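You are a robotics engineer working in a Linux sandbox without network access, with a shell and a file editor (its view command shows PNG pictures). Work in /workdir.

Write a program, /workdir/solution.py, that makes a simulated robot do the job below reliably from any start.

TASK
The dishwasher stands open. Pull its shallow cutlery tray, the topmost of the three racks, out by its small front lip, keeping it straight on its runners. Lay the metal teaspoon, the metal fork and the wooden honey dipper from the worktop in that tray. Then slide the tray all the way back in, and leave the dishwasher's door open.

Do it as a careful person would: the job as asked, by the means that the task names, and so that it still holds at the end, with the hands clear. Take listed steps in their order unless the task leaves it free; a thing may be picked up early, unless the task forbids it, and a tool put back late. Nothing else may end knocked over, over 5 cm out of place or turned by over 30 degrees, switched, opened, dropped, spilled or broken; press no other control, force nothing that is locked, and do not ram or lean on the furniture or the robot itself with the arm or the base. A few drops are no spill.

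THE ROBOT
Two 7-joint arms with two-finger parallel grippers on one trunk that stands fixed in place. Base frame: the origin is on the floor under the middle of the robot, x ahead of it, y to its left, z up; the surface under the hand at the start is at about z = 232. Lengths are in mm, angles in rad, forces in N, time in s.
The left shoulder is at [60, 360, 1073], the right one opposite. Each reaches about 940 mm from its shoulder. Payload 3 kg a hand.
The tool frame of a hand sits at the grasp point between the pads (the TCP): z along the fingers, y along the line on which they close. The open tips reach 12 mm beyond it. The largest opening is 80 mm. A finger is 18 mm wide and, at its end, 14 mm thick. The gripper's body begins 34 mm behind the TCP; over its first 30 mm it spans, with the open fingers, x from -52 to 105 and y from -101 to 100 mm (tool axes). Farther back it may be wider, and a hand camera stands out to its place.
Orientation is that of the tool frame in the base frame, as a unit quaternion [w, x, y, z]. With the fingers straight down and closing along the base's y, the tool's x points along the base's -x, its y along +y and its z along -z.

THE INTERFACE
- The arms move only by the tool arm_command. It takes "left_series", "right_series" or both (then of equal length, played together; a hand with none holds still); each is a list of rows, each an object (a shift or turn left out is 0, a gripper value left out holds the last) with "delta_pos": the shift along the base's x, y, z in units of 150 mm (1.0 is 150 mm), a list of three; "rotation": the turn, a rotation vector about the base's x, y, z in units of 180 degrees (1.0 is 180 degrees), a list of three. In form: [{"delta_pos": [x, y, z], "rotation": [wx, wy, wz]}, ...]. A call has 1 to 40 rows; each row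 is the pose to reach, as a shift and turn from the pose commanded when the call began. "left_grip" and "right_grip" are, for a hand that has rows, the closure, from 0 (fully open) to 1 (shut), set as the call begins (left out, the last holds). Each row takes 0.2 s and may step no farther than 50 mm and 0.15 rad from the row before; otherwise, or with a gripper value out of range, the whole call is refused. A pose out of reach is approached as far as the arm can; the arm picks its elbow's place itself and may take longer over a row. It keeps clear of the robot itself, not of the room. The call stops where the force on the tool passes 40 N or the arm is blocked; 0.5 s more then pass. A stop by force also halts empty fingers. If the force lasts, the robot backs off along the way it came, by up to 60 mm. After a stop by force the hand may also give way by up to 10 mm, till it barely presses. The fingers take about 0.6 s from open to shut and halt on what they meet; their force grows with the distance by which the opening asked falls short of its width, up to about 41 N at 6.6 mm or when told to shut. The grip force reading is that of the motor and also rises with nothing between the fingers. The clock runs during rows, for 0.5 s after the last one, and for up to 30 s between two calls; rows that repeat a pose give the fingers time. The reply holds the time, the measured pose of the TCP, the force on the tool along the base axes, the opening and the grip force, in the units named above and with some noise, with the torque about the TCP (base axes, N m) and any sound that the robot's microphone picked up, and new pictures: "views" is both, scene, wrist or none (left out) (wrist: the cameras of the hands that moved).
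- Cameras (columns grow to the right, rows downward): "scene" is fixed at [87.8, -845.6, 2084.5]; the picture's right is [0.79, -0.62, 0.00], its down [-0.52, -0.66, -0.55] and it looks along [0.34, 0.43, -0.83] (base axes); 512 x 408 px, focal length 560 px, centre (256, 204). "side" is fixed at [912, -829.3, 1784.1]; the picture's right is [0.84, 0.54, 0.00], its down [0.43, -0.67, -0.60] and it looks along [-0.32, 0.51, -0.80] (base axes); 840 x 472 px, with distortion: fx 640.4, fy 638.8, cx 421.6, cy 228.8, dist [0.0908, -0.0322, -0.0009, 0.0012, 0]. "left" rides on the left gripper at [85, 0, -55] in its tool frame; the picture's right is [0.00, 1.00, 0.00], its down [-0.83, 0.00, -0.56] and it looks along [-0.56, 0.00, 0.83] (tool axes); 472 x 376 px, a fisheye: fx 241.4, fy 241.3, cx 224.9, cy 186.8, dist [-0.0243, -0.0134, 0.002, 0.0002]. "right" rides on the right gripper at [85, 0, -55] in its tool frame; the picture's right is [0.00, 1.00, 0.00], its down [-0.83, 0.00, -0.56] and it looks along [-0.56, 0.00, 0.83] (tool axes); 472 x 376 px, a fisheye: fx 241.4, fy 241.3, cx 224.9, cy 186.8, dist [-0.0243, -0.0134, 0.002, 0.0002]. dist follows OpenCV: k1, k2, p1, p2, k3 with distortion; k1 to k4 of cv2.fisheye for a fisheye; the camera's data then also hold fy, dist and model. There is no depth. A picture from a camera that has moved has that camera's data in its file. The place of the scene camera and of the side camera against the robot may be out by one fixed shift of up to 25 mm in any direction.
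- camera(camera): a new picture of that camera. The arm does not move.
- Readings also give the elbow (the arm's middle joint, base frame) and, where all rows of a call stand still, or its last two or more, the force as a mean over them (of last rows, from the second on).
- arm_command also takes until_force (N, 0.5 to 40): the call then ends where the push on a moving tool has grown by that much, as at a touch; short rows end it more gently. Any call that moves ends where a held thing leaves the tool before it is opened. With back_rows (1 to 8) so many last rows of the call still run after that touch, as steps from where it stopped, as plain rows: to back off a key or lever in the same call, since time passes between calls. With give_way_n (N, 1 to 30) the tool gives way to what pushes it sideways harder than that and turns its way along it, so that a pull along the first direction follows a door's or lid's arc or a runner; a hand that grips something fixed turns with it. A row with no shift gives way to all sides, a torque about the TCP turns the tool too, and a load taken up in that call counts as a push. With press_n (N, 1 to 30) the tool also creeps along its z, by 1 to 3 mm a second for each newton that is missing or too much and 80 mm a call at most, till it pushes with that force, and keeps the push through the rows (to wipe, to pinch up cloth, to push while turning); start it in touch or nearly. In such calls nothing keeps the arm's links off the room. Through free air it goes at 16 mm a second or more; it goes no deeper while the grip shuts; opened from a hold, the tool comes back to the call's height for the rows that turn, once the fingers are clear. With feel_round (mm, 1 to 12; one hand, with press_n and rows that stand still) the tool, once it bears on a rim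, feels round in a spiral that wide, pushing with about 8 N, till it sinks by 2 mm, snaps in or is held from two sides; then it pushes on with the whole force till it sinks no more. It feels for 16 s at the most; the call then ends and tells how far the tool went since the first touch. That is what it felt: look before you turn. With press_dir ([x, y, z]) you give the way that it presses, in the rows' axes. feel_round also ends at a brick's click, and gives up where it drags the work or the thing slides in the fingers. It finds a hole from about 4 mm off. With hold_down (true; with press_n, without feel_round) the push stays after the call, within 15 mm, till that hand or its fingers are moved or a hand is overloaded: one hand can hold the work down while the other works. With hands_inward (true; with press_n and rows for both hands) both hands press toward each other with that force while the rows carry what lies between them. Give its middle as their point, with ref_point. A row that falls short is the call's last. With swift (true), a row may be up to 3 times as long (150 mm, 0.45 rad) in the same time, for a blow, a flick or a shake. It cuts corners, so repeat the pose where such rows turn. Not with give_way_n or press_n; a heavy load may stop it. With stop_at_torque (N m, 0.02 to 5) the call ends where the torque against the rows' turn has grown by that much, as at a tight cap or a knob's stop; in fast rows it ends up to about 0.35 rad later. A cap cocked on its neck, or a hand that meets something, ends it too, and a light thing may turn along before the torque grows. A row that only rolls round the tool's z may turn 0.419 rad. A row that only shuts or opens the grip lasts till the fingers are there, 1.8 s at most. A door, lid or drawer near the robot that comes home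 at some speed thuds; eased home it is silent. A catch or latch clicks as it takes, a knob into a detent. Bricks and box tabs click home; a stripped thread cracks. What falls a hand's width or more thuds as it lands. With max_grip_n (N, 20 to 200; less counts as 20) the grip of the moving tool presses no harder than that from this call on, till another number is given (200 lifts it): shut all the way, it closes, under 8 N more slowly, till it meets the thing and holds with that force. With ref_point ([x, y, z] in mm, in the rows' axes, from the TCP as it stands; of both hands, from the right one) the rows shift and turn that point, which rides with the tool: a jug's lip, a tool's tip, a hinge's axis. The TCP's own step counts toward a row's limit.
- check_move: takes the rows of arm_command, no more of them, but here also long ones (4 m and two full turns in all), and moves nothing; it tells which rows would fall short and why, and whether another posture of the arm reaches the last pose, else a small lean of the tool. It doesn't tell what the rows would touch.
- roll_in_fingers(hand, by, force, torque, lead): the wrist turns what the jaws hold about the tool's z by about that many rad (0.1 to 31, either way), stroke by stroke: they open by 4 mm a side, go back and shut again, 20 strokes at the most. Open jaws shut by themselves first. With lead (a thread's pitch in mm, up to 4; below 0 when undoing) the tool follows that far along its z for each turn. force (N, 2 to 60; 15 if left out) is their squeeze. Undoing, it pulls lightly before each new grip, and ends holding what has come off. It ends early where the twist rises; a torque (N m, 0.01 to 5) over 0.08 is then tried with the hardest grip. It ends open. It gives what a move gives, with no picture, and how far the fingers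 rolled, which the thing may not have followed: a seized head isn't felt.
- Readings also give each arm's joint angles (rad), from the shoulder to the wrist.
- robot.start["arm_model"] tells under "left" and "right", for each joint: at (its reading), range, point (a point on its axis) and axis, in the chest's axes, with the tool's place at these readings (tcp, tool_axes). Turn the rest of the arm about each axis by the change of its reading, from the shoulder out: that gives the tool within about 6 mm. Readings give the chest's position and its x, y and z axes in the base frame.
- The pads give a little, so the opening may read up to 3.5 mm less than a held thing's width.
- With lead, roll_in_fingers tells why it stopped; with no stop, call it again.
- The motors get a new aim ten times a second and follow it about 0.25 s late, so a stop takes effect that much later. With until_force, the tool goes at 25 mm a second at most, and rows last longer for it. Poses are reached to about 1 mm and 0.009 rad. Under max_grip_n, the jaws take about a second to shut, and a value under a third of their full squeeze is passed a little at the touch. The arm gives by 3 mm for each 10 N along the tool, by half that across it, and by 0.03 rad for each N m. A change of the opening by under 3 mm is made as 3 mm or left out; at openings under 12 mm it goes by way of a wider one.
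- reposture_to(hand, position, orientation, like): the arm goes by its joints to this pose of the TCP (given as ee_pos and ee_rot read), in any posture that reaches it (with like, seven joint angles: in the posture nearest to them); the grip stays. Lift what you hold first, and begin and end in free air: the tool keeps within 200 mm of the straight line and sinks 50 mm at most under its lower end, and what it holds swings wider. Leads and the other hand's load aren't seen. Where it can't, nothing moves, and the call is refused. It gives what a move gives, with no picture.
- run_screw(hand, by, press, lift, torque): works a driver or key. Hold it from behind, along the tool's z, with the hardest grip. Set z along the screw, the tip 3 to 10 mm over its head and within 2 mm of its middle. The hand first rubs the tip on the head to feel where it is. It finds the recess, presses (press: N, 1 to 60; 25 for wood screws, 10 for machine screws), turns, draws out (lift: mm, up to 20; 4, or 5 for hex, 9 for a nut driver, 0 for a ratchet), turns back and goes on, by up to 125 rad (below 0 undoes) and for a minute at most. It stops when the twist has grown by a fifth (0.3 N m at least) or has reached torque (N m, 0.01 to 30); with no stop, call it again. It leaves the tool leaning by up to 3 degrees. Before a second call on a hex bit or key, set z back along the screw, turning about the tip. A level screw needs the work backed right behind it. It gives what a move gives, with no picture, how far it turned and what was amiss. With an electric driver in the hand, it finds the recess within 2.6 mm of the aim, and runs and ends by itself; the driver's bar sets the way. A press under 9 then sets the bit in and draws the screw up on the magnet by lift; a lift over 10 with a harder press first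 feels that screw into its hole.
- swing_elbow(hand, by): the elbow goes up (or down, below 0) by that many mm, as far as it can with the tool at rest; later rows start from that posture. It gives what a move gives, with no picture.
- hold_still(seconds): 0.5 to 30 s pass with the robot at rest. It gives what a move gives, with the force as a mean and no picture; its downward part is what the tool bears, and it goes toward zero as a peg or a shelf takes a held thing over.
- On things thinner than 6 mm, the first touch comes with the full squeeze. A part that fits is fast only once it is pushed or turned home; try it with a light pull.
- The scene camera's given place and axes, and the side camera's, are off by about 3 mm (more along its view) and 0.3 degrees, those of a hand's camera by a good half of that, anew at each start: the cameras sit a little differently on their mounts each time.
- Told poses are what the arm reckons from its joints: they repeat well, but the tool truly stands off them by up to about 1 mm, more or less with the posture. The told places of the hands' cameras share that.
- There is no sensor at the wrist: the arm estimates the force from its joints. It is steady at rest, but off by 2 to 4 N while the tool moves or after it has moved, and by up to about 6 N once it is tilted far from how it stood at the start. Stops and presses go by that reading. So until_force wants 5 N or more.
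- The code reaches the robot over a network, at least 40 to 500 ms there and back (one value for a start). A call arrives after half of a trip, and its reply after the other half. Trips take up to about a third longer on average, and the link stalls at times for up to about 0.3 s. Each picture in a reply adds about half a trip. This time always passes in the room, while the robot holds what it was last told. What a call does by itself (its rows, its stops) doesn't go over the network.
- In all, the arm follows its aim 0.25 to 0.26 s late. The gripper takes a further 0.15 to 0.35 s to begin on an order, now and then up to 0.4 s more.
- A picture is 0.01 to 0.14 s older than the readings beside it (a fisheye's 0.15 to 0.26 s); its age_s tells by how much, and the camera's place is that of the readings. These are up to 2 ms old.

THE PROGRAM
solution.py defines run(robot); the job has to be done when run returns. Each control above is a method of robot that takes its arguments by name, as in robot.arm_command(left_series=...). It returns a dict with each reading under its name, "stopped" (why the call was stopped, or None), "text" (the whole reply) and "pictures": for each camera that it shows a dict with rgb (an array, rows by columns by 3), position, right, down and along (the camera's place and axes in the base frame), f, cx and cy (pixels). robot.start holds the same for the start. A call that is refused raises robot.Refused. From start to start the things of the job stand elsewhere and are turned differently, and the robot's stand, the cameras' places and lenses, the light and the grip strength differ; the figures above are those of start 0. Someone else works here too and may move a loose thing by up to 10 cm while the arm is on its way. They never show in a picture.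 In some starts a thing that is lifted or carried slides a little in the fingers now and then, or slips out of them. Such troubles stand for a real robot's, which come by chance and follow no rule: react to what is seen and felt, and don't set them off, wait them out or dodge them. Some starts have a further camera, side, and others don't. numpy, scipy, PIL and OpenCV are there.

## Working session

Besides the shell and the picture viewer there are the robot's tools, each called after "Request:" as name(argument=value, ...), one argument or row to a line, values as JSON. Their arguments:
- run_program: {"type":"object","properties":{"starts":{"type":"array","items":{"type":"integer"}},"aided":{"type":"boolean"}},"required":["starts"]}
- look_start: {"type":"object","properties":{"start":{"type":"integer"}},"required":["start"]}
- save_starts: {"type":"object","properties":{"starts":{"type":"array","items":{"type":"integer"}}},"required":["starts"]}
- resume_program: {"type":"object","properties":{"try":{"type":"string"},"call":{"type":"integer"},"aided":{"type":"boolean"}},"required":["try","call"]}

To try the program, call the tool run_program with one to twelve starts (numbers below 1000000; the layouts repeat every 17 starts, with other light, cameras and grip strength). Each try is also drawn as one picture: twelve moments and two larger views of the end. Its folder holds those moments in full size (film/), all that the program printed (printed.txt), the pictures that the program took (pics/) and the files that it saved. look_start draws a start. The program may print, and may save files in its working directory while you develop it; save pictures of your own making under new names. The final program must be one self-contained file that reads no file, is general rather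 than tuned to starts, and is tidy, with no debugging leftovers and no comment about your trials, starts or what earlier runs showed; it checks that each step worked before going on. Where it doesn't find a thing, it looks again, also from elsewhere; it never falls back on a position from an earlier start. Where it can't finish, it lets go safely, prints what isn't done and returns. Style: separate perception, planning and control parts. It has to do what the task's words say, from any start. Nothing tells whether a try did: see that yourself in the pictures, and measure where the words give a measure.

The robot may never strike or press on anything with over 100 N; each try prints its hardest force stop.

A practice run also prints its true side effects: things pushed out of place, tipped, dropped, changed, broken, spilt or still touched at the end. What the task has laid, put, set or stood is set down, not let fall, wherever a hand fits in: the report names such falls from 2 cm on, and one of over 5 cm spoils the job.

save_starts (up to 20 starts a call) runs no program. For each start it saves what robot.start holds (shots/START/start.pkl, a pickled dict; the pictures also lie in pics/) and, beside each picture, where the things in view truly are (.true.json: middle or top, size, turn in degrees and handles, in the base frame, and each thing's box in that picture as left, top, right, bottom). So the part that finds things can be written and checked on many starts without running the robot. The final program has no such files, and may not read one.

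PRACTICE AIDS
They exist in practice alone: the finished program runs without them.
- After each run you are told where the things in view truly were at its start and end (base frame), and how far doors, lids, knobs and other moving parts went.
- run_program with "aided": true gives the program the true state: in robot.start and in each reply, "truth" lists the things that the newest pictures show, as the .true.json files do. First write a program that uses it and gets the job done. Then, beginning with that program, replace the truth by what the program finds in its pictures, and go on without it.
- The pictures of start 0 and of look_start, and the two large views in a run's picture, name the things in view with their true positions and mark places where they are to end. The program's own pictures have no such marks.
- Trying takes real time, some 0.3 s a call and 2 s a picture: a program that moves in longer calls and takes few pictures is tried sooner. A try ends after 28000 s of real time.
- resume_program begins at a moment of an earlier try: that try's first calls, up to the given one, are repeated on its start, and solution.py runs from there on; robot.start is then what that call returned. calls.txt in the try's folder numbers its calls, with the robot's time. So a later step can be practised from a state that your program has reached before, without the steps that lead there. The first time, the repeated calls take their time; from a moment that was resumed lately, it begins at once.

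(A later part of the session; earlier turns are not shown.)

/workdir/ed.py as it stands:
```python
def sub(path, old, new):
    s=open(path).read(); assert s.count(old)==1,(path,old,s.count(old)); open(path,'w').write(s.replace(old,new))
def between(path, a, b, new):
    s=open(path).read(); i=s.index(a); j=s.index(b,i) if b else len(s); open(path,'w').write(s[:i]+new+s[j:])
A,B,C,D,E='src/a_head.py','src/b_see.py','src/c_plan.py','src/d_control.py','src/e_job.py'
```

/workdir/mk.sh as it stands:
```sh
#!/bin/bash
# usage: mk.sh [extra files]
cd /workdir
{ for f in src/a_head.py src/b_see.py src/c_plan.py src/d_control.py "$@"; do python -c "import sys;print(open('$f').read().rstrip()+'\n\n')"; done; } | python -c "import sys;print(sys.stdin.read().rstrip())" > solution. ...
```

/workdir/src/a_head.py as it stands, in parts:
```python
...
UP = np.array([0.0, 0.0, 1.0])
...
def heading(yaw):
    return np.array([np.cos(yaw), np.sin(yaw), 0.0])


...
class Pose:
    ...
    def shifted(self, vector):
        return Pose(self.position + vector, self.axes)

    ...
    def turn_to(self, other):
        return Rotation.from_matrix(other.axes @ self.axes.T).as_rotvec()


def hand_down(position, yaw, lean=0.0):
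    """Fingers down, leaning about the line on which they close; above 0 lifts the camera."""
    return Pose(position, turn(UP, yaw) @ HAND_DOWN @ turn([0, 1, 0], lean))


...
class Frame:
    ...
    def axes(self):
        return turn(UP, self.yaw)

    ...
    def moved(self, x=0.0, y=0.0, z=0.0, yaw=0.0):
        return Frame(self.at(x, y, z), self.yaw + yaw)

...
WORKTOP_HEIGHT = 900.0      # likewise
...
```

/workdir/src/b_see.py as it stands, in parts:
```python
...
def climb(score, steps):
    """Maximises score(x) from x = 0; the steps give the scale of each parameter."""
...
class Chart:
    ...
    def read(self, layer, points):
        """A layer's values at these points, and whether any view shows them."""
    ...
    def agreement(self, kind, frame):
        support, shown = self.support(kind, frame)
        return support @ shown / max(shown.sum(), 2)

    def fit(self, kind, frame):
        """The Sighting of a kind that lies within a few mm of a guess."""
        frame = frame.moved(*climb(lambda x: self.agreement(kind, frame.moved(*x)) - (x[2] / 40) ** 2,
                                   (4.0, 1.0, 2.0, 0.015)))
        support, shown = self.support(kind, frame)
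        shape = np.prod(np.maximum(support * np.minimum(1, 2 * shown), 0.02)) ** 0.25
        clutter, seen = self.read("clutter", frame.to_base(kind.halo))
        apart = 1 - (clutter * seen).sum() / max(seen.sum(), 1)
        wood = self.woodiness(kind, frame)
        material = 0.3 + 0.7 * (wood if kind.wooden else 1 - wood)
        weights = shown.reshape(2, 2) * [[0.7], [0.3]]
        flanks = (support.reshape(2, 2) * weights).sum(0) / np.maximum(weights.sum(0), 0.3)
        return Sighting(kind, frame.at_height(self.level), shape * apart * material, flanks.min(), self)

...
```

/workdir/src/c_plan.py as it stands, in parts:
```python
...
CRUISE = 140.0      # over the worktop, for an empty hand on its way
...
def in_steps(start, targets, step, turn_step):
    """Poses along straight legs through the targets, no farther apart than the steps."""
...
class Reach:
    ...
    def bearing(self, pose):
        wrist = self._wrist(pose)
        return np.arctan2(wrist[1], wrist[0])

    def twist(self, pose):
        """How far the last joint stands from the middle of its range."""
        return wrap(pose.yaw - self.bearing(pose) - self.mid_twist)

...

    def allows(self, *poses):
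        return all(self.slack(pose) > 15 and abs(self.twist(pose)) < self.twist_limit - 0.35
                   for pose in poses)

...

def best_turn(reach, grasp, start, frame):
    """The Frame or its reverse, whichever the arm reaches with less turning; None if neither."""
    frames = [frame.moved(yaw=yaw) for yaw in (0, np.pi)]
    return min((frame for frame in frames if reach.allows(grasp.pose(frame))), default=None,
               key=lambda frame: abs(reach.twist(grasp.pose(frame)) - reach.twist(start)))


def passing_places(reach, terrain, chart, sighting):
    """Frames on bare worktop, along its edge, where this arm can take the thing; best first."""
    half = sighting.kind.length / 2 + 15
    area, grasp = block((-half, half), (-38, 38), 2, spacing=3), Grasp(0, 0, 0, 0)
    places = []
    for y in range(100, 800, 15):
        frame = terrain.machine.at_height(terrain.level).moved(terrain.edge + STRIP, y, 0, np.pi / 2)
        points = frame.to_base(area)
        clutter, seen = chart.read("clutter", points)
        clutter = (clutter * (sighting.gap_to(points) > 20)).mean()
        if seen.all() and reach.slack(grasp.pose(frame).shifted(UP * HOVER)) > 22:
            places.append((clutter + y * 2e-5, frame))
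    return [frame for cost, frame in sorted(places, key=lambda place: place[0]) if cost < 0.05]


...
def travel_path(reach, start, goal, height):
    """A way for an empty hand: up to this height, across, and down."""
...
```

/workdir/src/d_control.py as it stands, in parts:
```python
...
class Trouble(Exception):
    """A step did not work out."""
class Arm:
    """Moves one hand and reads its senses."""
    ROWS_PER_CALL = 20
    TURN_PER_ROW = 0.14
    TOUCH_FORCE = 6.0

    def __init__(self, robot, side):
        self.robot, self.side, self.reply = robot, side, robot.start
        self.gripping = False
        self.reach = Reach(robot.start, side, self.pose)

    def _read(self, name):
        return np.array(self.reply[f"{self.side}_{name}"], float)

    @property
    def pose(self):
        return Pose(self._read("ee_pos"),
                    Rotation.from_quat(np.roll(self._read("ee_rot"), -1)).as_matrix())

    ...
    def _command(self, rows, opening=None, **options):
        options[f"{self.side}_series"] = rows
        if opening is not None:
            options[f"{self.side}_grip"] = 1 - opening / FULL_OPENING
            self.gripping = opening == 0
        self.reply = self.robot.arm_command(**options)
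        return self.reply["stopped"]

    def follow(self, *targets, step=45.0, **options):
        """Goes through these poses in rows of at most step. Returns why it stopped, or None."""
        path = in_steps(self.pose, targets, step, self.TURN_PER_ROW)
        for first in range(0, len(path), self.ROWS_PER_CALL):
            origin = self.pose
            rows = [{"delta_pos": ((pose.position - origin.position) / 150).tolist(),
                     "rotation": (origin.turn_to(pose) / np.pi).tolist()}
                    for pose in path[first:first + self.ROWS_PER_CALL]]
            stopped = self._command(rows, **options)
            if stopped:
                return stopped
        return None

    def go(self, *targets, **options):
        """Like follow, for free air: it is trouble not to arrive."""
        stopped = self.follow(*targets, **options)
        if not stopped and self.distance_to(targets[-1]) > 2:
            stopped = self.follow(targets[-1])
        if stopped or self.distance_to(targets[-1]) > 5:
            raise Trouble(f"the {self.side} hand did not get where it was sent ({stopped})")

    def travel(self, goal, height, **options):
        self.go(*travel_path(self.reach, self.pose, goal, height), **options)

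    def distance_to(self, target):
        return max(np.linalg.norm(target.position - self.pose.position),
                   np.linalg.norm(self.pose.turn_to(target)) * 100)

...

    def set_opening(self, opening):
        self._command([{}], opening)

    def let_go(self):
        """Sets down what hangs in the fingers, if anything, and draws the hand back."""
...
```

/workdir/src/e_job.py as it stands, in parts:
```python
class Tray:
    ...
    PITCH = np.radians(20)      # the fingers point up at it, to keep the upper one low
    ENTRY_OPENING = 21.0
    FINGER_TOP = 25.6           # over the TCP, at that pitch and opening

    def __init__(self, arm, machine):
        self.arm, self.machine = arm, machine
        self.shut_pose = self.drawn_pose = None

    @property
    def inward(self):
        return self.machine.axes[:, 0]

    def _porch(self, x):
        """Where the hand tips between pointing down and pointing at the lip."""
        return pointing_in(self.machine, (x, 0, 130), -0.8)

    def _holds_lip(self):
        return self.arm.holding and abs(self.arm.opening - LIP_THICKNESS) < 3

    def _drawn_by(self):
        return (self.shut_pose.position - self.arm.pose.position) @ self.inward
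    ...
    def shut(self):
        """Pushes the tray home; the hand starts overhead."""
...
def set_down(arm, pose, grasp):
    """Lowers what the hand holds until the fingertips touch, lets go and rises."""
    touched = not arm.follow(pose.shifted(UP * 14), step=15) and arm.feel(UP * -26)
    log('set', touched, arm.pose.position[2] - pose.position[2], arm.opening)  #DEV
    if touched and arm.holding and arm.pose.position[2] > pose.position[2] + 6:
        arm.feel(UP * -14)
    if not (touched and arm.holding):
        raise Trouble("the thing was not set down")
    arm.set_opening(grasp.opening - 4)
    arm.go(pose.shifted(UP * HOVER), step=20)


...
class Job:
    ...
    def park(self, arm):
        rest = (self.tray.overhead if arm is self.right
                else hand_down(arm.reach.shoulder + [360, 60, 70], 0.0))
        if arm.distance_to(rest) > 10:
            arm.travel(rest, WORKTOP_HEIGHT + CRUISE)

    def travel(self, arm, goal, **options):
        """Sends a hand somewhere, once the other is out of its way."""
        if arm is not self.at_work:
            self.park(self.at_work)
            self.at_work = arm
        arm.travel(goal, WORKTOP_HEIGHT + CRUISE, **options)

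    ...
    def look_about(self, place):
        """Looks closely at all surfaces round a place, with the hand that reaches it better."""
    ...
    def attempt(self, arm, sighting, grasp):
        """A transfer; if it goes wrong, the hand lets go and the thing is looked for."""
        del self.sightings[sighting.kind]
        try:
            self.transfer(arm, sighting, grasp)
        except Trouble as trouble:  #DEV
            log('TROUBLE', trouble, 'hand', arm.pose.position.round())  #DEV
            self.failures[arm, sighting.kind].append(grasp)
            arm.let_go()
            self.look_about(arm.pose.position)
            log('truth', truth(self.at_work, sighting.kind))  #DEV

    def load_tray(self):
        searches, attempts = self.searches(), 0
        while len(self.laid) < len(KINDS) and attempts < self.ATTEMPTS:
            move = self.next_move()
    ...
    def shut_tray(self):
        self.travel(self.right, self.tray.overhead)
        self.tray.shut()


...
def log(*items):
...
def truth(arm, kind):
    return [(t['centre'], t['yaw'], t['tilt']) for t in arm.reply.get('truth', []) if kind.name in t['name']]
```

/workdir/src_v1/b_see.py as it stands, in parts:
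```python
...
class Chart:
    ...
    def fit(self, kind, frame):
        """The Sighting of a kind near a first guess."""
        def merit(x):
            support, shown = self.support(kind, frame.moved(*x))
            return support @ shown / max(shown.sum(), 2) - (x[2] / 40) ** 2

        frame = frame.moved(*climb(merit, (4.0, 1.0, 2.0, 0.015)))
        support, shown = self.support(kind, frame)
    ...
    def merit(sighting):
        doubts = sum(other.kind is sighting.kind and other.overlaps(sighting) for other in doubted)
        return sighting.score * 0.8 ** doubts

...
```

Request:
resume_program(
  try="016_start41",
  call=89,
)

```text
start 41: the program ran to its end; ended at 232 s after 6 calls; force stops 0; side effects: none; picture: runs/017_start41/film.png
truly, at the start (base frame, mm): teaspoon middle [834.0, -110.0, 901.0], turned 135.0 degrees; table fork middle [700.0, 177.0, 901.0], turned 45.0 degrees; honey dipper middle [608.0, 186.0, 909.0], turned -128.0 degrees; torx screw middle [789.0, -19.0, 901.0], turned 34.0 degrees; panel clip middle [878.0, 97.0, 903.0], turned 5.0 degrees; torx screw middle [889.0, 38.0, 901.0], turned 106.0 degrees
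truly, at the end (base frame, mm): dishwasher cutlery rack middle [637.0, -492.0, 734.0], slid to 420.0 (shut 0.0, open 420.0); teaspoon middle [834.0, -110.0, 901.0], turned 135.0 degrees; dishwasher cutlery basket top [638.0, -490.0, 735.0], turned -45.0 degrees; table fork middle [618.0, -472.0, 739.0], turned -45.0 degrees; honey dipper middle [569.0, -529.0, 747.0], turned 134.0 degrees; torx screw middle [789.0, -19.0, 901.0], turned 34.0 degrees; torx screw middle [889.0, 38.0, 901.0], turned 106.0 degrees; driver bit middle [931.0, -42.0, 900.0], turned -17.0 degrees; stubby orange screwdriver middle [946.0, -10.0, 908.0], turned -37.0 degrees; panel clip middle [878.0, 97.0, 903.0], turned 5.0 degrees; drill direction switch middle [1009.0, -177.0, 1063.0], slid to 5.0 (shut -5.0, open 5.0); cordless drill middle [1016.0, -173.0, 1037.0], turned 68.0 degrees; drill trigger middle [1024.0, -154.0, 1051.0], slid to -0.0 (shut 0.0, open 8.0); drill battery middle [1016.0, -173.0, 922.0], turned 68.0 degrees; drill chuck middle [1049.0, -91.0, 1097.0], turned to 0.0 degrees (shut 0.0, open 360.0); small red screwdriver middle [1036.0, 25.0, 903.0], turned -139.0 degrees
truly, parts that move: drill direction switch slides from -5 (shut) to 5 (open) mm: 5 at the start, 5 to 5 on the way, 5 at the end; dishwasher upper rack slides from 0 (shut) to 420 (open) mm: 0 at the start, 0 to 0 on the way, 0 at the end; drill chuck turns from 0 (shut) to 360 (open) degrees: 0 at the start, 0 to 0 on the way, 0 at the end; drill trigger slides from 0 (shut) to 8 (open) mm: -0 at the start, -0 to -0 on the way, -0 at the end; dishwasher cutlery rack slides from 0 (shut) to 420 (open) mm: 420 at the start, 420 to 420 on the way, 420 at the end

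right_width: 0.0
right_finger_force: 20.5
right_joint angles: [2.688, -1.372, -1.386, 1.368, -1.408, 1.789, 0.648]
right_elbow: [370.9, -420.8, 1150.0]
right joints allow a tur
[ 704.5  -94.  1039.3] [2.688, -1.372, -1.386, 1.368, -1.408, 1.789, 0.648]
140 {'stopped': None, 'text': 'right hand would fall short: row 1 (row 1: joint 1 at its end (1 is at the shoulder); short by 103.0 mm and 1.588 rad; another posture of the arm reaches the last pose)', 'right hand would fall short': 'row 1 (row 1: joint 1 at its end (1 is at the shoulder); short by 103.0 mm and 1.588 rad; another posture of the arm reaches the last pose)'}
60 {'stopped': None, 'text': 'right hand would fall short: row 1 (row 1: joint 1 at its end (1 is at the shoulder); short by 110.0 mm and 1.518 rad; another posture of the arm reaches the last pose)', 'right hand would fall short': 'row 1 (row 1: joint 1 at its end (1 is at the shoulder); short by 110.0 mm and 1.518 rad; another posture of the arm reaches the last pose)'}
0 {'stopped': None, 'text': 'right hand would fall short: row 1 (row 1: joint 1 at its end (1 is at the shoulder); short by 130.0 mm and 1.484 rad; another posture of the arm reaches the last pose)', 'right hand would fall short': 'row 1 (row 1: joint 1 at its end (1 is at the shoulder); short by 130.0 mm and 1.484 rad; another posture of the arm reaches the last pose)'}
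140 {'stopped': None, 'text': 'right hand would fall short: row 1 (row 1: joint 1 at its end (1 is at the shoulder); short by 90.0 mm and 1.484 rad; another posture of the arm reaches the last pose)', 'right hand would fall short': 'row 1 (row 1: joint 1 at its end (1 is at the shoulder); short by 90.0 mm and 1.484 rad; another posture of the arm reaches the last pose)'}
60 {'stopped': None, 'text': 'right hand would fall short: row 1 (row 1: joint 1 at its end (1 is at the shoulder); short by 95.0 mm and 1.396 rad; another posture of the arm reaches the last pose)', 'right hand would fall short': 'row 1 (row 1: joint 1 at its end (1 is at the shoulder); short by 95.0 mm and 1.396 rad; another posture of the arm reaches the last pose)'}
0 {'stopped': None, 'text': 'right hand would fall short: row 1 (row 1: joint 1 at its end (1 is at the shoulder); short by 113.0 mm and 1.326 rad; another posture of the arm reaches the last pose)', 'right hand would fall short': 'row 1 (row 1: joint 1 at its end (1 is at the shoulder); short by 113.0 mm and 1.326 rad; another posture of the arm reaches the last pose)'}
```

```bash
cd /workdir && python - <<'EOF'
from ed import *
sub(D,'''        self.reply = self.robot.arm_command(**options)
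''','''        self.reply = self.robot.arm_command(**options)
        trace(self)  #DEV
''')
open(E,'a').write('''

def trace(arm):
    import sys
    f, names = sys._getframe(3), []
    while f and len(names) < 3:
        names.append(f.f_code.co_name); f = f.f_back
    r = arm.reply
    import json
    open("trace.txt", "a").write(json.dumps(dict(side=arm.side, t=r['t'], q=list(arm._read("joint angles")), elbow=list(arm._read("elbow")),
        p=list(arm.pose.position), R=arm.pose.axes.tolist(), f=list(arm.force), w=arm.opening, stop=r['stopped'], by=names,
        head=r['text'][:r['text'].find('t: ')][:300])) + "\\n")
''')
sub(B,'''        frame = frame.moved(*climb(lambda x: self.agreement(kind, frame.moved(*x)) - (x[2] / 40) ** 2,
                                   (4.0, 1.0, 2.0, 0.015)))
''','''        def merit(x):
            return self.agreement(kind, frame.moved(*x)) - (x[0] / 50) ** 2 - (x[2] / 40) ** 2

        frame = frame.moved(*climb(merit, (4.0, 1.0, 2.0, 0.015)))
''')
EOF
./mk.sh src/e_job.py && python -c "import solution"
cat > tr.py <<'EOF'
import json,sys,numpy as np
np.set_printoptions(precision=2,suppress=True,linewidth=200)
def rd(run): return [json.loads(l) for l in open(f'runs/{run}/trace.txt')]
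if __name__=='__main__':
    last=None
    for i,r in enumerate(rd(sys.argv[1])):
        if r['side']!=sys.argv[2]: continue
        q=np.array(r['q'])
        if last is None or np.abs(q-last).max()>float(sys.argv[3]) or r['head']:
            print(i,'%.0f'%r['t'],' '.join('%5.2f'%x for x in q),'e',np.round(r['elbow']).astype(int),'p',np.round(r['p']).astype(int),'/'.join(r['by'][1:]),r['head'][:int(sys.argv[4]) if len(sys.argv)>4 else 0]); last=q
EOF
```

```text
(no output)
```

Request:
run_program(
  starts=[41],
  aided=true,
)

```text
start 41: the program ran to its end; ended at 281 s after 106 calls; force stops 0; side effects: none; picture: runs/018_start41/film.png
truly, at the start (base frame, mm): teaspoon middle [834.0, -110.0, 901.0], turned 135.0 degrees; table fork middle [700.0, 177.0, 901.0], turned 45.0 degrees; honey dipper middle [608.0, 186.0, 909.0], turned -128.0 degrees; torx screw middle [789.0, -19.0, 901.0], turned 34.0 degrees; panel clip middle [878.0, 97.0, 903.0], turned 5.0 degrees; torx screw middle [889.0, 38.0, 901.0], turned 106.0 degrees
truly, at the end (base frame, mm): dishwasher cutlery rack middle [934.0, -194.0, 734.0], slid to 0.0 (shut 0.0, open 420.0); teaspoon middle [809.0, -283.0, 739.0], turned 136.0 degrees; table fork middle [862.0, -228.0, 739.0], turned -45.0 degrees; honey dipper middle [919.0, -180.0, 747.0], turned 134.0 degrees
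truly, parts that move: drill direction switch slides from -5 (shut) to 5 (open) mm: 5 at the start, 5 to 5 on the way, 5 at the end; dishwasher upper rack slides from 0 (shut) to 420 (open) mm: 0 at the start, 0 to 0 on the way, 0 at the end; dishwasher cutlery rack slides from 0 (shut) to 420 (open) mm: 0 at the start, 0 to 420 on the way, 0 at the end; upper spray arm turns from 0 (shut) to 360 (open) degrees: 0 at the start, 0 to 0 on the way, 0 at the end; drill chuck turns from 0 (shut) to 360 (open) degrees: 0 at the start, 0 to 0 on the way, 0 at the end; drill battery catch turns from 0 (shut) to 10 (open) degrees: -0 at the start, -0 to -0 on the way, -0 at the end
TROUBLE the fingers did not come down beside the honey dipper hand [603. 178. 957.]
```

```bash
cd /workdir && python tr.py 018_start41 right 0.35 | cut -c1-130; grep -A3 -B3 TROUBLE runs/018_start41/log.txt | cut -c1-120;  grep move runs/018_start41/log.txt
```

```text
1 7  0.15  0.10 -0.23  1.95  0.03  1.10 -0.88 e [ 173 -362 1379] p [ 638 -401 1070] travel/travel 
3 12 -0.14  0.24 -0.31  2.27  1.28  0.83 -0.64 e [ 206 -406 1361] p [ 592 -526  920] draw/run 
4 14 -0.41  0.86 -0.08  1.97  1.90  1.53 -1.27 e [ 327 -483 1216] p [ 656 -462  791] _sight/draw 
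6 17 -0.44  1.29  0.05  1.58  1.99  1.77 -1.33 e [ 357 -496 1081] p [ 705 -414  725] _sight/draw 
15 40 -0.85  1.20 -0.22  1.74  1.55  2.15 -1.34 e [ 260 -615 1113] p [ 472 -646  754] run/<module> 
18 51  0.02 -0.07 -0.36  2.32 -0.04  0.90  0.47 e [ 114 -389 1394] p [ 528 -532 1010] draw/run 
32 89  0.67  0.69  0.16  1.14 -0.10  1.32 -0.08 e [ 258 -184 1264] p [ 590  163 1040] travel/travel 
38 103 -0.01 -0.11 -0.33  2.28 -0.04  0.97  0.46 e [ 101 -388 1396] p [ 529 -532 1040] travel/park 
49 129  0.50 -0.12 -0.18  2.29 -0.03  0.97 -1.37 e [ 105 -352 1396] p [ 530 -203 1040] travel/travel 
50 134  0.71  0.74  0.11  1.10 -0.07  1.30 -3.27 e [ 262 -174 1249] p [ 596  170 1016] travel/travel 
60 156  0.23  0.56  0.07  1.75 -0.04  0.83 -3.48 e [ 290 -301 1297] p [ 698 -173  892] attempt/load_tray 
61 160  0.09  0.50 -0.26  2.16  0.25  0.50 -2.72 e [ 284 -362 1311] p [ 611 -465  805] attempt/load_tray 
67 174  0.53  0.38  0.14  1.75 -0.07  0.66 -3.12 e [ 222 -253 1336] p [ 629   78 1040] travel/travel 
68 177  0.59  0.83  0.15  1.19 -0.09  0.75 -3.21 e [ 293 -189 1225] p [698 171 978] travel/travel 
75 197 -0.21  0.51  0.44  2.09 -0.33  0.23 -3.20 e [ 282 -371 1312] p [ 688 -190  883] attempt/load_tray 
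76 201  0.20  0.50 -0.50  2.47 -0.23 -0.10 -2.33 e [ 278 -356 1316] p [ 561 -523  801] attempt/load_tray 
82 215  0.61  0.94 -0.38  1.03 -0.21  1.03 -1.84 e [ 324 -213 1198] p [ 838 -116  975] travel/travel 
89 234  0.82  0.52 -0.80  2.37 -0.66  0.09 -1.56 e [ 245 -250 1319] p [ 613 -353  837] attempt/load_tray 
90 238  0.47  0.76 -1.00  2.50 -0.81 -0.48 -1.73 e [ 314 -309 1272] p [ 514 -580  802] attempt/load_tray 
96 253  0.59 -0.05 -0.91  2.17 -0.27  1.15 -0.83 e [ 124 -395 1391] p [ 522 -555 1040] travel/travel 
97 256  0.54 -0.10 -0.88  2.32 -0.11  0.89  0.52 e [ 109 -405 1393] p [ 529 -532 1009] travel/travel 
98 261 -0.79  1.33 -0.43  1.61  1.64  2.34 -1.33 e [ 264 -615 1074] p [ 428 -690  739] shut/shut_tray 
101 270 -0.31  1.23  0.01  1.59  2.13  1.76 -1.28 e [ 370 -460 1100] p [ 737 -380  754] shut_tray/run 
105 281 -0.01  0.25 -0.47  2.27  1.30  0.87 -0.67 e [ 209 -399 1361] p [ 585 -533  920] shut/shut_tray 
move 0.9 right honey dipper u10 f3 l0 k0
again honey dipper 609,185,899 -128 s0.53 p0.61 [([608.0, 186.0, 909.0], -128.0, 0)]
down True 46.0
TROUBLE the fingers did not come down beside the honey dipper hand [603. 178. 957.]
about left [312. 493. 227.]
seen honey dipper 608,184,899 -126 s0.29 p0.45
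truth [([608.0, 186.0, 909.0], -128.0, 0)]
move 0.9 right honey dipper u10 f3 l0 k0
move 2.9 right honey dipper u10 f0 l0 k0
move 3.3 right fork u0 f3 l22 k0
move 6.3 right teaspoon u-10 f0 l30 k0
```

```bash
cd /workdir && cat > /tmp/p.py <<'EOF'
def trace(arm): pass
def run(robot):
    arm=Arm.__new__(Arm); arm.robot,arm.side,arm.reply,arm.gripping=robot,'right',robot.start,False
    def show(tag):
        r=arm.reply; print(tag, arm.pose.position.round(1), np.round(r['right_joint angles'],2), r['stopped'], [ (k,r[k]) for k in r if not k.startswith(('left_','right_','chest','pictures','text','truth','arm_model','stopped'))])
    show('start')
    p=arm.pose
    arm.reply=robot.reposture_to(hand='right',position=p.position.tolist(),orientation=np.roll(Rotation.from_matrix(p.axes).as_quat(),1).tolist(),like=[0,0,0,2,0,1,0]); show('repost')
    arm._command([{"delta_pos":[0,-k*0.3,0]} for k in range(1,14)]); show('far')
    print(arm.reply['text'][:300])
    arm._command([{"delta_pos":[0,0.2,0]}]); show('back30')
    arm._command([{"delta_pos":[0,0.2,0]}]); show('back30')
EOF
./mk.sh /tmp/p.py; sed -n '95,99p' runs/018_start41/calls.txt
```

```text
95 246.4 s arm_command
96 247.5 s arm_command
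97 252.7 s arm_command
98 256.2 s arm_command
99 260.7 s arm_command
```

Request:
resume_program(
  try="018_start41",
  call=97,
)

```text
start 41: the program ran to its end; ended at 262 s after 4 calls; force stops 0; side effects: none; picture: runs/019_start41/film.png
truly, at the start (base frame, mm): teaspoon middle [834.0, -110.0, 901.0], turned 135.0 degrees; table fork middle [700.0, 177.0, 901.0], turned 45.0 degrees; honey dipper middle [608.0, 186.0, 909.0], turned -128.0 degrees; torx screw middle [789.0, -19.0, 901.0], turned 34.0 degrees; panel clip middle [878.0, 97.0, 903.0], turned 5.0 degrees; torx screw middle [889.0, 38.0, 901.0], turned 106.0 degrees
truly, at the end (base frame, mm): dishwasher cutlery rack middle [637.0, -492.0, 734.0], slid to 419.9 (shut 0.0, open 420.0); teaspoon middle [512.0, -580.0, 739.0], turned 136.0 degrees; dishwasher cutlery basket top [638.0, -490.0, 735.0], turned -45.0 degrees; table fork middle [565.0, -525.0, 739.0], turned -45.0 degrees; honey dipper middle [622.0, -477.0, 747.0], turned 134.0 degrees
truly, parts that move: drill direction switch slides from -5 (shut) to 5 (open) mm: 5 at the start, 5 to 5 on the way, 5 at the end; dishwasher upper rack slides from 0 (shut) to 420 (open) mm: 0 at the start, 0 to 0 on the way, 0 at the end; drill chuck turns from 0 (shut) to 360 (open) degrees: 0 at the start, 0 to 0 on the way, 0 at the end; drill trigger slides from 0 (shut) to 8 (open) mm: -0 at the start, -0 to -0 on the way, -0 at the end; dishwasher cutlery rack slides from 0 (shut) to 420 (open) mm: 419.9 at the start, 419.9 to 419.9 on the way, 419.9 at the end
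start [ 521.8 -554.7 1040.1] [ 0.59 -0.05 -0.91  2.17 -0.27  1.15 -0.83] None [('t', 252.7), ("right joints allow a turn about the tool's z of", [2.793, -3.316])]
repost [ 521.8 -554.6 1039.9] [ 0.59 -0.05 -0.91  2.17 -0.27  1.15 -0.84] None [('t', 254.1)]
far [ 521.3 -999.6 1040.2] [-0.73  1.15 -0.64  0.42  0.33  1.62 -1.64] None [('t', 258.8), ('right hand out of reach, approached as far as the arm can', 'row 10 (row 10: the arm is stretched; short by 5.0 mm and 0.0 rad)'), ("right joints allow a turn about the tool's z of", [3.665, -1.92])]
t: 258.8
left_ee_pos: [419.3, 420.3, 1142.5]
left_ee_rot: [0.0, 0.001, 1.0, 0.003]
left_ft_force: [0.0, 0.5, -0.4]
left_ft_torque: [-0.08, 0.08, 0.11]
left_width: 0.0
left_finger_force: 21.1
left_joint angles: [0.084, -0.632, -0.204, 2.471, -0.129, 1.293, -0.047]
left_elbow: [-60.0, 387.0, 1376.0]
r
back30 [ 521.1 -969.8 1039.8] [-0.49  0.9  -0.71  0.97  0.3   1.39 -1.68] None [('t', 260.3), ("right joints allow a turn about the tool's z of", [3.84, -2.094])]
back30 [ 520.6 -940.4 1039.4] [-0.38  0.8  -0.73  1.17  0.26  1.31 -1.66] None [('t', 262.2), ("right joints allow a turn about the tool's z of", [4.014, -2.094])]
```

```bash
cd /workdir && ls && wc -l src/* && cat > /tmp/p.py <<'EOF'
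def trace(arm): pass
def run(robot):
    arm=Arm.__new__(Arm); arm.robot,arm.side,arm.reply,arm.gripping=robot,'right',robot.start,False
    def show(tag):
        r=arm.reply; print(tag, r['t'], arm.pose.position.round(1), np.round(r['right_joint angles'],2), np.round(r['right_elbow']), r['stopped'], [ (k,r[k]) for k in r if not k.startswith(('left_','right_','chest','pictures','text','truth','arm_model','stopped','t','right joints'))])
    def rep(p,like):
        try:
            arm.reply=robot.reposture_to(hand='right',position=p.position.tolist(),orientation=np.roll(Rotation.from_matrix(p.axes).as_quat(),1).tolist(),like=like); show('repost')
        except robot.Refused as e: print('refused',e)
    show('start')
    arm.follow(hand_down(np.array([560.,-500,1060]),arm.pose.yaw)); show('over')
    p=arm.pose
    rep(p,[-0.3,0,0,2.1,0,1.1,float(arm.reply['right_joint angles'][6])])
    rep(hand_down(np.array([529.,-532,1040]),np.radians(-135)),[-0.35,-0.1,0,2.28,0,0.97,0.46])
    rep(hand_down(np.array([600.,-450,1060]),np.radians(-45)),[-0.15,0.1,0,2.0,0,1.0,-0.9])
EOF
./mk.sh /tmp/p.py
```

```text
ed.py
ex1.py
ex2.py
ex3.py
ex4.py
ex5.py
ex6.py
ex7.py
ex8.py
ex9.py
ex_lib.py
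kin.py
lk.py
mk.sh
mont.py
pics
rows.pkl
runs
shots
solution.py
solution_v1.py
src
src_v1
start0
t1.py
t10.py
t2.py
t3.py
t4.py
t5.py
t6.py
t7.py
t8.py
t9.py
tb.py
tl.py
tr.py
view
  197 src/a_head.py
  331 src/b_see.py
  253 src/c_plan.py
   96 src/d_control.py
  386 src/e_job.py
 1263 total
```

Request:
resume_program(
  try="016_start41",
  call=89,
)

```text
start 41: the program ran to its end; ended at 244 s after 4 calls; force stops 0; side effects: none; picture: runs/020_start41/film.png
truly, at the start (base frame, mm): teaspoon middle [834.0, -110.0, 901.0], turned 135.0 degrees; table fork middle [700.0, 177.0, 901.0], turned 45.0 degrees; honey dipper middle [608.0, 186.0, 909.0], turned -128.0 degrees; torx screw middle [789.0, -19.0, 901.0], turned 34.0 degrees; panel clip middle [878.0, 97.0, 903.0], turned 5.0 degrees; torx screw middle [889.0, 38.0, 901.0], turned 106.0 degrees
truly, at the end (base frame, mm): dishwasher cutlery rack middle [637.0, -492.0, 734.0], slid to 420.0 (shut 0.0, open 420.0); teaspoon middle [834.0, -110.0, 901.0], turned 135.0 degrees; dishwasher cutlery basket top [638.0, -490.0, 735.0], turned -45.0 degrees; table fork middle [618.0, -472.0, 739.0], turned -45.0 degrees; honey dipper middle [569.0, -529.0, 747.0], turned 134.0 degrees
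truly, parts that move: dishwasher cutlery rack slides from 0 (shut) to 420 (open) mm: 420 at the start, 420 to 420 on the way, 420 at the end; drill direction switch slides from -5 (shut) to 5 (open) mm: 5 at the start, 5 to 5 on the way, 5 at the end; drill chuck turns from 0 (shut) to 360 (open) degrees: 0 at the start, 0 to 0 on the way, 0 at the end; drill battery catch turns from 0 (shut) to 10 (open) degrees: -0 at the start, -0 to -0 on the way, -0 at the end
start 229.0 [ 704.5  -94.  1039.3] [ 2.69 -1.37 -1.39  1.37 -1.41  1.79  0.65] [ 371. -421. 1150.] None []
over 232.1 [ 559.6 -500.2 1059.5] [ 1.54 -1.41 -1.21  2.07 -1.24  1.8   0.24] [ 129. -669. 1153.] None []
repost 235.3 [ 559.4 -500.1 1059.5] [ 0.48 -0.1  -0.74  2.18 -0.08  1.03 -0.52] [ 112. -396. 1393.] None []
repost 240.0 [ 529.1 -531.9 1040.1] [-1.74 -0.45  1.3   2.26  0.5   1.07  1.63] [ 158. -257. 1367.] None []
repost 243.9 [ 600.2 -449.6 1060.2] [-0.08  0.01 -0.09  2.08 -0.    1.05  0.62] [ 145. -374. 1388.] None []
```

```bash
cd /workdir && python - <<'EOF'
from ed import *
between(D,'    def follow(self','    def go(self','''    def follow(self, *targets, step=45.0, **options):
        """Goes through these poses in rows of at most step. Returns why it stopped, or None."""
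        while targets:
            origin = self.pose
            path = in_steps(origin, targets, step, self.TURN_PER_ROW)
            path, targets = path[:self.ROWS_PER_CALL], path[self.ROWS_PER_CALL:]
            stopped = self._command([{"delta_pos": ((pose.position - origin.position) / 150).tolist(),
                                      "rotation": (origin.turn_to(pose) / np.pi).tolist()}
                                     for pose in path], **options)
            if stopped or (targets and self.distance_to(path[-1]) > 30):
                return stopped or self.FELL_SHORT
        return None

''')
sub(D,'''    TOUCH_FORCE = 6.0
''','''    TOUCH_FORCE = 6.0
    FELL_SHORT = "it fell short"
''')
sub(D,'''        self.gripping = False
''','''        self.gripping, self.easy_joints = False, None
''')
sub(D,'''    @property
    def force(self):
        return self._read("ft_force")

''','')
sub(D,'''        if stopped or self.distance_to(targets[-1]) > 5:
            raise Trouble(f"the {self.side} hand did not get where it was sent ({stopped})")
''','''        if stopped or self.distance_to(targets[-1]) > 5:
            raise Trouble(f"the {self.side} hand did not get where it was sent: "
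                          f"{stopped or self.FELL_SHORT}")
''')
between(D,'    def distance_to(self','    def set_opening(','''    def retire(self, rest, height):
        """Travels to its pose of rest, and there resumes the posture that it first had in it."""
        if self.distance_to(rest) > 10:
            stopped = self.follow(*travel_path(self.reach, self.pose, rest, height))
            if stopped not in (None, self.FELL_SHORT):
                raise Trouble(f"the {self.side} hand met something on its way: {stopped}")
        joints = self._read("joint angles")
        if self.easy_joints is None:
            self.easy_joints = joints
        if self.distance_to(rest) > 10 or np.abs(joints - self.easy_joints).max() > 0.5:
            log('repost', self.side, joints.round(2), self.distance_to(rest))  #DEV
            self.reply = self.robot.reposture_to(
                hand=self.side, position=rest.position.tolist(), like=self.easy_joints.tolist(),
                orientation=np.roll(Rotation.from_matrix(rest.axes).as_quat(), 1).tolist())
            log('reposted', self._read("joint angles").round(2))  #DEV

    def distance_to(self, target):
        return max(np.linalg.norm(target.position - self.pose.position),
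                   np.linalg.norm(self.pose.turn_to(target)) * 100)

    def feel(self, shift, force=TOUCH_FORCE):
        """Creeps by this shift or until it touches something. Returns whether it touched.

        The force reading wavers, so a touch counts once it is felt again at the same place.
        """
        goal, touch = self.pose.shifted(shift), None
        for _ in range(4):
            step = max(1.5, self.distance_to(goal) / (self.ROWS_PER_CALL - 1))
            if not self.follow(goal, step=step, until_force=force):
                return False
            if touch and self.distance_to(touch) < 2:
                break
            touch = self.pose
        return True

''')
sub(E,'''        if arm.distance_to(rest) > 10:
            arm.travel(rest, WORKTOP_HEIGHT + CRUISE)
''','''        arm.retire(rest, WORKTOP_HEIGHT + CRUISE)
''')
sub(E,'''    if touched and arm.holding and arm.pose.position[2] > pose.position[2] + 6:
        arm.feel(UP * -14)
''','''    if touched and arm.holding and arm.pose.position[2] > pose.position[2] + 6:
        arm.feel(UP * -14, force=12)
''')
sub(E,'''            arm.let_go()
            self.look_about(arm.pose.position)
            log('truth', truth(self.at_work, sighting.kind))  #DEV
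''','''            arm.let_go()
            place = arm.pose.position
            self.park(arm)
            self.look_about(place)
            log('truth', truth(self.at_work, sighting.kind))  #DEV
        self.park(self.at_work)
''')
sub(E,'''        self.travel(self.right, self.tray.overhead)
        self.tray.shut()''','''        self.travel(self.right, self.tray.overhead)
        self.park(self.right)
        self.tray.shut()''')
sub(E,"f=list(arm.force)","f=list(arm._read('ft_force'))")
sub(C,'''    def allows(self, *poses):''','''    def outward(self, pose):
        """How far the fingers point away from the shoulder; near it, that straightens the wrist."""
        return pose.axes[:, 2] @ heading(self.bearing(pose))

    def allows(self, *poses):''')
between(C,'def best_turn(','def passing_places(','''def best_turn(reach, grasp, start, frame):
    """The Frame or its reverse, whichever the arm reaches more easily; None if neither."""
    def effort(frame):
        pose = grasp.pose(frame)
        return abs(reach.twist(pose) - reach.twist(start)) + 30 * max(0, reach.outward(pose) - 0.15)

    frames = [frame.moved(yaw=yaw) for yaw in (0, np.pi)]
    return min((frame for frame in frames if reach.allows(grasp.pose(frame))), default=None, key=effort)


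''')
EOF
./mk.sh src/e_job.py && python -c "import solution" && cat > st.py <<'EOF'
import sys,glob,re,numpy as np
from tr import rd
for d in sorted(glob.glob(f'runs/{sys.argv[1]}_start*'),key=lambda d:int(d.split('start')[1])):
    L=open(d+'/log.txt').read().split('\n'); T=rd(d[5:]); s=int(d.split('start')[1])
    print(f'== {s} (L{s%17})', ' '.join('%s:%s'%(l.split()[1][:2],re.search(r's([\d.]+) p',l)[1][1:]) if l.startswith('seen') else '|about' for l in L if l.startswith(('seen','about'))))
    print('  ','; '.join(l[5:].replace('honey dipper','dip').replace('teaspoon','sp').replace('right','R').replace('left','L') for l in L if l.startswith('move')))
    for l in L:
        if l.startswith(('TROUBLE','repost','out of','truth')): print('   ',l[:150])
    P=[float(re.search(r' p(-?[\d.]+)',l)[1]) for l in L if l.startswith('again')]
    q=np.array([r['q'] for r in T]); dn=[float(l.split()[2]) for l in L if l.startswith(('down True','set True'))]
    print('   minp',np.sort(P)[:3],'touch %.1f..%.1f'%(min(dn),max(dn)),'|q3|max %.2f q6min %.2f'%(np.abs(q[:,2]).max(),q[:,5].min()),'fmax %.0f'%max(np.linalg.norm(r['f']) for r in T))
EOF
```

```text
(no output)
```

Request:
run_program(
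  starts=[41,43,44,45,46,47],
  aided=true,
)

```text
start 41: the program ran to its end; ended at 319 s after 123 calls; force stops 0; side effects: none; picture: runs/021_start41/film.png
truly, at the start (base frame, mm): teaspoon middle [834.0, -110.0, 901.0], turned 135.0 degrees; table fork middle [700.0, 177.0, 901.0], turned 45.0 degrees; honey dipper middle [608.0, 186.0, 909.0], turned -128.0 degrees; torx screw middle [789.0, -19.0, 901.0], turned 34.0 degrees; panel clip middle [878.0, 97.0, 903.0], turned 5.0 degrees; torx screw middle [889.0, 38.0, 901.0], turned 106.0 degrees
truly, at the end (base frame, mm): dishwasher cutlery rack middle [934.0, -194.0, 734.0], slid to 0.0 (shut 0.0, open 420.0); teaspoon middle [861.0, -227.0, 739.0], turned -45.0 degrees; table fork middle [807.0, -280.0, 739.0], turned -45.0 degrees; honey dipper middle [916.0, -177.0, 747.0], turned 134.0 degrees
truly, parts that move: drill direction switch slides from -5 (shut) to 5 (open) mm: 5 at the start, 5 to 5 on the way, 5 at the end; dishwasher upper rack slides from 0 (shut) to 420 (open) mm: 0 at the start, 0 to 0 on the way, 0 at the end; dishwasher cutlery rack slides from 0 (shut) to 420 (open) mm: 0 at the start, 0 to 420 on the way, 0 at the end; upper spray arm turns from 0 (shut) to 360 (open) degrees: 0 at the start, 0 to 0 on the way, 0 at the end; drill chuck turns from 0 (shut) to 360 (open) degrees: 0 at the start, 0 to 0 on the way, 0 at the end; drill battery catch turns from 0 (shut) to 10 (open) degrees: -0 at the start, -0 to -0 on the way, -0 at the end
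TROUBLE the fork did not arrive hand [ 698. -165.  944.]

start 43: the program ran to its end; ended at 235 s after 104 calls; force stops 0; side effects: none; picture: runs/021_start43/film.png
truly, at the start (base frame, mm): dishwasher cutlery rack middle [898.0, -159.0, 734.0], slid to 0.0 (shut 0.0, open 420.0); teaspoon middle [690.0, 88.0, 901.0], turned 162.0 degrees; table fork middle [665.0, 212.0, 901.0], turned 45.0 degrees; honey dipper middle [578.0, 255.0, 909.0], turned -146.0 degrees
truly, at the end (base frame, mm): dishwasher cutlery rack middle [898.0, -159.0, 734.0], slid to 0.0 (shut 0.0, open 420.0); teaspoon middle [884.0, -141.0, 739.0], turned 135.0 degrees; table fork middle [774.0, -244.0, 739.0], turned 135.0 degrees; honey dipper middle [827.0, -192.0, 747.0], turned 135.0 degrees
truly, parts that move: dishwasher cutlery rack slides from 0 (shut) to 420 (open) mm: 0 at the start, 0 to 420 on the way, 0 at the end; dishwasher upper rack slides from 0 (shut) to 420 (open) mm: 0 at the start, 0 to 0 on the way, 0 at the end; upper spray arm turns from 0 (shut) to 360 (open) degrees: 0 at the start, 0 to 0 on the way, 0 at the end; drill chuck turns from 0 (shut) to 360 (open) degrees: 0 at the start, 0 to 0 on the way, 0 at the end; drill trigger slides from 0 (shut) to 8 (open) mm: -0 at the start, -0 to -0 on the way, -0 at the end; drill battery catch turns from 0 (shut) to 10 (open) degrees: -0 at the start, -0 to -0 on the way, -0 at the end

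start 44: the program ran to its end; ended at 322 s after 144 calls; force stops 0; side effects: none; picture: runs/021_start44/film.png
truly, at the start (base frame, mm): teaspoon middle [684.0, 143.0, 901.0], turned 43.0 degrees; table fork middle [665.0, 212.0, 901.0], turned 45.0 degrees; honey dipper middle [672.0, 326.0, 909.0], turned -128.0 degrees; torx screw middle [754.0, 17.0, 901.0], turned 34.0 degrees; panel clip middle [843.0, 132.0, 903.0], turned 5.0 degrees; torx screw middle [850.0, 182.0, 901.0], turned 12.0 degrees; torx screw middle [854.0, 74.0, 901.0], turned 106.0 degrees; torx screw middle [856.0, 46.0, 901.0], turned 153.0 degrees; torx screw middle [878.0, 147.0, 901.0], turned 59.0 degrees; torx screw middle [863.0, 19.0, 901.0], turned -160.0 degrees; torx screw middle [858.0, -26.0, 901.0], turned -113.0 degrees; stubby orange screwdriver middle [910.0, 26.0, 908.0], turned -37.0 degrees
truly, at the end (base frame, mm): dishwasher cutlery rack middle [898.0, -159.0, 734.0], slid to 0.0 (shut 0.0, open 420.0); teaspoon middle [780.0, -251.0, 739.0], turned -45.0 degrees; table fork middle [883.0, -143.0, 739.0], turned 135.0 degrees; honey dipper middle [826.0, -190.0, 747.0], turned -45.0 degrees
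truly, parts that move: dishwasher upper rack slides from 0 (shut) to 420 (open) mm: 0 at the start, 0 to 0 on the way, 0 at the end; dishwasher cutlery rack slides from 0 (shut) to 420 (open) mm: 0 at the start, 0 to 420 on the way, 0 at the end; upper spray arm turns from 0 (shut) to 360 (open) degrees: 0 at the start, 0 to 0 on the way, 0 at the end; drill battery catch turns from 0 (shut) to 10 (open) degrees: -0 at the start, -0 to -0 on the way, -0 at the end; drill trigger slides from 0 (shut) to 8 (open) mm: -0 at the start, -0 to -0 on the way, -0 at the end
TROUBLE the teaspoon did not arrive hand [ 670. -130.  894.]

start 45: the program ran to its end; ended at 241 s after 104 calls; force stops 0; side effects: none; picture: runs/021_start45/film.png
truly, at the start (base frame, mm): dishwasher cutlery rack middle [934.0, -195.0, 734.0], slid to 0.0 (shut 0.0, open 420.0); teaspoon middle [721.0, 57.0, 901.0], turned 92.0 degrees; table fork middle [688.0, 156.0, 901.0], turned 42.0 degrees; honey dipper middle [610.0, 192.0, 909.0], turned 13.0 degrees
truly, at the end (base frame, mm): dishwasher cutlery rack middle [934.0, -195.0, 734.0], slid to 0.0 (shut 0.0, open 420.0); teaspoon middle [916.0, -176.0, 739.0], turned 135.0 degrees; table fork middle [810.0, -283.0, 739.0], turned 135.0 degrees; honey dipper middle [861.0, -226.0, 747.0], turned -46.0 degrees
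truly, parts that move: dishwasher cutlery rack slides from 0 (shut) to 420 (open) mm: 0 at the start, 0 to 420 on the way, 0 at the end; drill direction switch slides from -5 (shut) to 5 (open) mm: 5 at the start, 5 to 5 on the way, 5 at the end; dishwasher upper rack slides from 0 (shut) to 420 (open) mm: 0 at the start, 0 to 0 on the way, 0 at the end; upper spray arm turns from 0 (shut) to 360 (open) degrees: 0 at the start, 0 to 0 on the way, 0 at the end; drill battery catch turns from 0 (shut) to 10 (open) degrees: -0 at the start, -0 to -0 on the way, -0 at the end

start 46: the program ran to its end; ended at 291 s after 122 calls; force stops 0; side effects: none; picture: runs/021_start46/film.png
truly, at the start (base frame, mm): teaspoon middle [711.0, 9.0, 901.0], turned -33.0 degrees; table fork middle [726.0, 174.0, 901.0], turned -135.0 degrees; honey dipper middle [703.0, 226.0, 909.0], turned -144.0 degrees
truly, at the end (base frame, mm): dishwasher cutlery rack middle [969.0, -230.0, 734.0], slid to 0.0 (shut 0.0, open 420.0); teaspoon middle [903.0, -267.0, 739.0], turned -45.0 degrees; table fork middle [954.0, -212.0, 739.0], turned -44.0 degrees; honey dipper middle [848.0, -318.0, 747.0], turned -45.0 degrees; kitchen tap spout middle [595.0, 821.0, 1203.0], turned to -46.0 degrees (shut -52.0, open 42.0)
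truly, parts that move: kitchen tap spout turns from -52 (shut) to 42 (open) degrees: -46 at the start, -46 to -46 on the way, -46 at the end; dishwasher cutlery rack slides from 0 (shut) to 420 (open) mm: 0 at the start, 0 to 420 on the way, 0 at the end; dishwasher upper rack slides from 0 (shut) to 420 (open) mm: 0 at the start, 0 to 0 on the way, 0 at the end; upper spray arm turns from 0 (shut) to 360 (open) degrees: 0 at the start, 0 to 0 on the way, 0 at the end; drill chuck turns from 0 (shut) to 360 (open) degrees: 0 at the start, 0 to 0 on the way, 0 at the end; drill battery catch turns from 0 (shut) to 10 (open) degrees: -0 at the start, -0 to -0 on the way, -0 at the end

start 47: the program ran to its end; ended at 363 s after 164 calls; force stops 0; side effects: none; picture: runs/021_start47/film.png
truly, at the start (base frame, mm): dishwasher cutlery rack middle [934.0, -195.0, 734.0], slid to 0.0 (shut 0.0, open 420.0); teaspoon middle [702.0, 77.0, 901.0], turned 71.0 degrees; table fork middle [685.0, 185.0, 901.0], turned 42.0 degrees; honey dipper middle [650.0, 227.0, 909.0], turned 45.0 degrees; torx screw middle [789.0, -19.0, 901.0], turned 34.0 degrees
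truly, at the end (base frame, mm): dishwasher cutlery rack middle [934.0, -194.0, 734.0], slid to 0.0 (shut 0.0, open 420.0); teaspoon middle [866.0, -230.0, 739.0], turned -45.0 degrees; table fork middle [918.0, -176.0, 739.0], turned 135.0 degrees; honey dipper middle [812.0, -281.0, 747.0], turned -46.0 degrees
truly, parts that move: dishwasher cutlery rack slides from 0 (shut) to 420 (open) mm: 0 at the start, 0 to 420 on the way, 0 at the end; drill direction switch slides from -5 (shut) to 5 (open) mm: 5 at the start, 5 to 5 on the way, 5 at the end; dishwasher upper rack slides from 0 (shut) to 420 (open) mm: 0 at the start, 0 to 0 on the way, 0 at the end; upper spray arm turns from 0 (shut) to 360 (open) degrees: 0 at the start, 0 to 0 on the way, 0 at the end; drill battery catch turns from 0 (shut) to 10 (open) degrees: -0 at the start, -0 to -0 on the way, -0 at the end; drill chuck turns from 0 (shut) to 360 (open) degrees: 0 at the start, 0 to 0 on the way, 0 at the end
TROUBLE the teaspoon is not under the hand hand [706.  82. 924.]
TROUBLE the honey dipper did not arrive hand [ 688. -204.  853.]
```

```bash
cd /workdir && python st.py 021
```

```text
== 41 (L7) te:.48 fo:.45 ho:.33 |about fo:.22
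   0.9 R dip u10 f3 l0 k0; 3.3 R fork u0 f3 l22 k0; 6.7 R sp u-10 f0 l30 k0; 7.8 R fork u0 f0 l0 k0
    TROUBLE the fork did not arrive hand [ 698. -165.  944.]
    truth [([704.0, -166.0, 797.0], 17.0, 0)]
   minp [0.38 0.44 0.45] touch -2.5..0.6 |q3|max 0.52 q6min 0.26 fmax 12
== 43 (L9) te:.55 fo:.49 ho:.34
   1.4 R sp u5 f0 l8 k0; 2.1 R dip u10 f3 l-8 k0; 3.5 R fork u0 f3 l22 k0
   minp [0.42 0.43 0.43] touch -0.7..3.9 |q3|max 0.58 q6min 0.05 fmax 4
== 44 (L10) te:.49 fo:.48 ho:.42 |about te:.31
   2.1 R sp u5 f0 l-15 k0; 3.3 R fork u0 f3 l22 k0; 4.5 L dip u10 f0 l0 k0; 4.5 R dip u10 f3 l0 k0; 8.5 R sp u-10 f0 l0 k0
    TROUBLE the teaspoon did not arrive hand [ 670. -130.  894.]
    truth [([665.0, -126.0, 797.0], 38.0, 0)]
   minp [0.27 0.32 0.4 ] touch -2.1..2.3 |q3|max 0.58 q6min 0.18 fmax 7
== 45 (L11) te:.43 fo:.48 ho:.31
   1.2 R sp u5 f0 l-8 k0; 2.9 R dip u10 f0 l-8 k0; 3.2 R fork u0 f0 l-15 k0
    repost right [-0.74 -0.08  0.39  2.32  0.03  0.9   0.42] 1.0
    reposted [-0.33 -0.07 -0.02  2.32 -0.01  0.89  0.45]
    repost right [-1.83 -0.5   1.41  2.28  0.58  1.03  0.01] 0.9
    reposted [-0.24 -0.07 -0.1   2.32 -0.01  0.89  0.44]
   minp [0.36 0.37 0.39] touch -0.8..-0.2 |q3|max 1.41 q6min 0.22 fmax 5
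== 46 (L12) te:.47 fo:.50 ho:.40
   3.5 R fork u0 f0 l22 k0; 4.8 R sp u5 f3 l0 k0; 5.2 L dip u10 f0 l0 k0; 4.3 R dip u10 f3 l0 k0
   minp [0.26 0.33 0.36] touch -0.7..2.7 |q3|max 0.63 q6min 0.39 fmax 6
== 47 (L13) te:.41 fo:.47 ho:.39 |about te:.50 |about ho:.30
   1.2 R sp u5 f0 l-8 k0; 3.4 R fork u0 f3 l22 k0; 3.8 R dip u-5 f0 l-15 k0; 4.2 L sp u5 f0 l0 k0; 1.4 R sp u-10 f3 l0 k0; 7.0 R dip u10 f0 l0 k0
    TROUBLE the teaspoon is not under the hand hand [706.  82. 924.]
    truth [([774.0, 143.0, 901.0], 73.0, 0)]
    repost right [ 0.38 -0.09 -0.72  2.31 -0.08  0.89  0.5 ] 1.1
    reposted [ 0.01 -0.07 -0.36  2.31 -0.04  0.89  0.47]
    TROUBLE the honey dipper did not arrive hand [ 688. -204.  853.]
    truth [([685.0, -193.0, 805.0], 55.0, 0)]
    repost right [-0.95 -0.07  0.6   2.31  0.05  0.9   0.4 ] 0.8
    reposted [-0.24 -0.06 -0.11  2.31 -0.01  0.89  0.45]
   minp [0.05 0.29 0.32] touch -0.2..1.6 |q3|max 0.72 q6min 0.31 fmax 8
```

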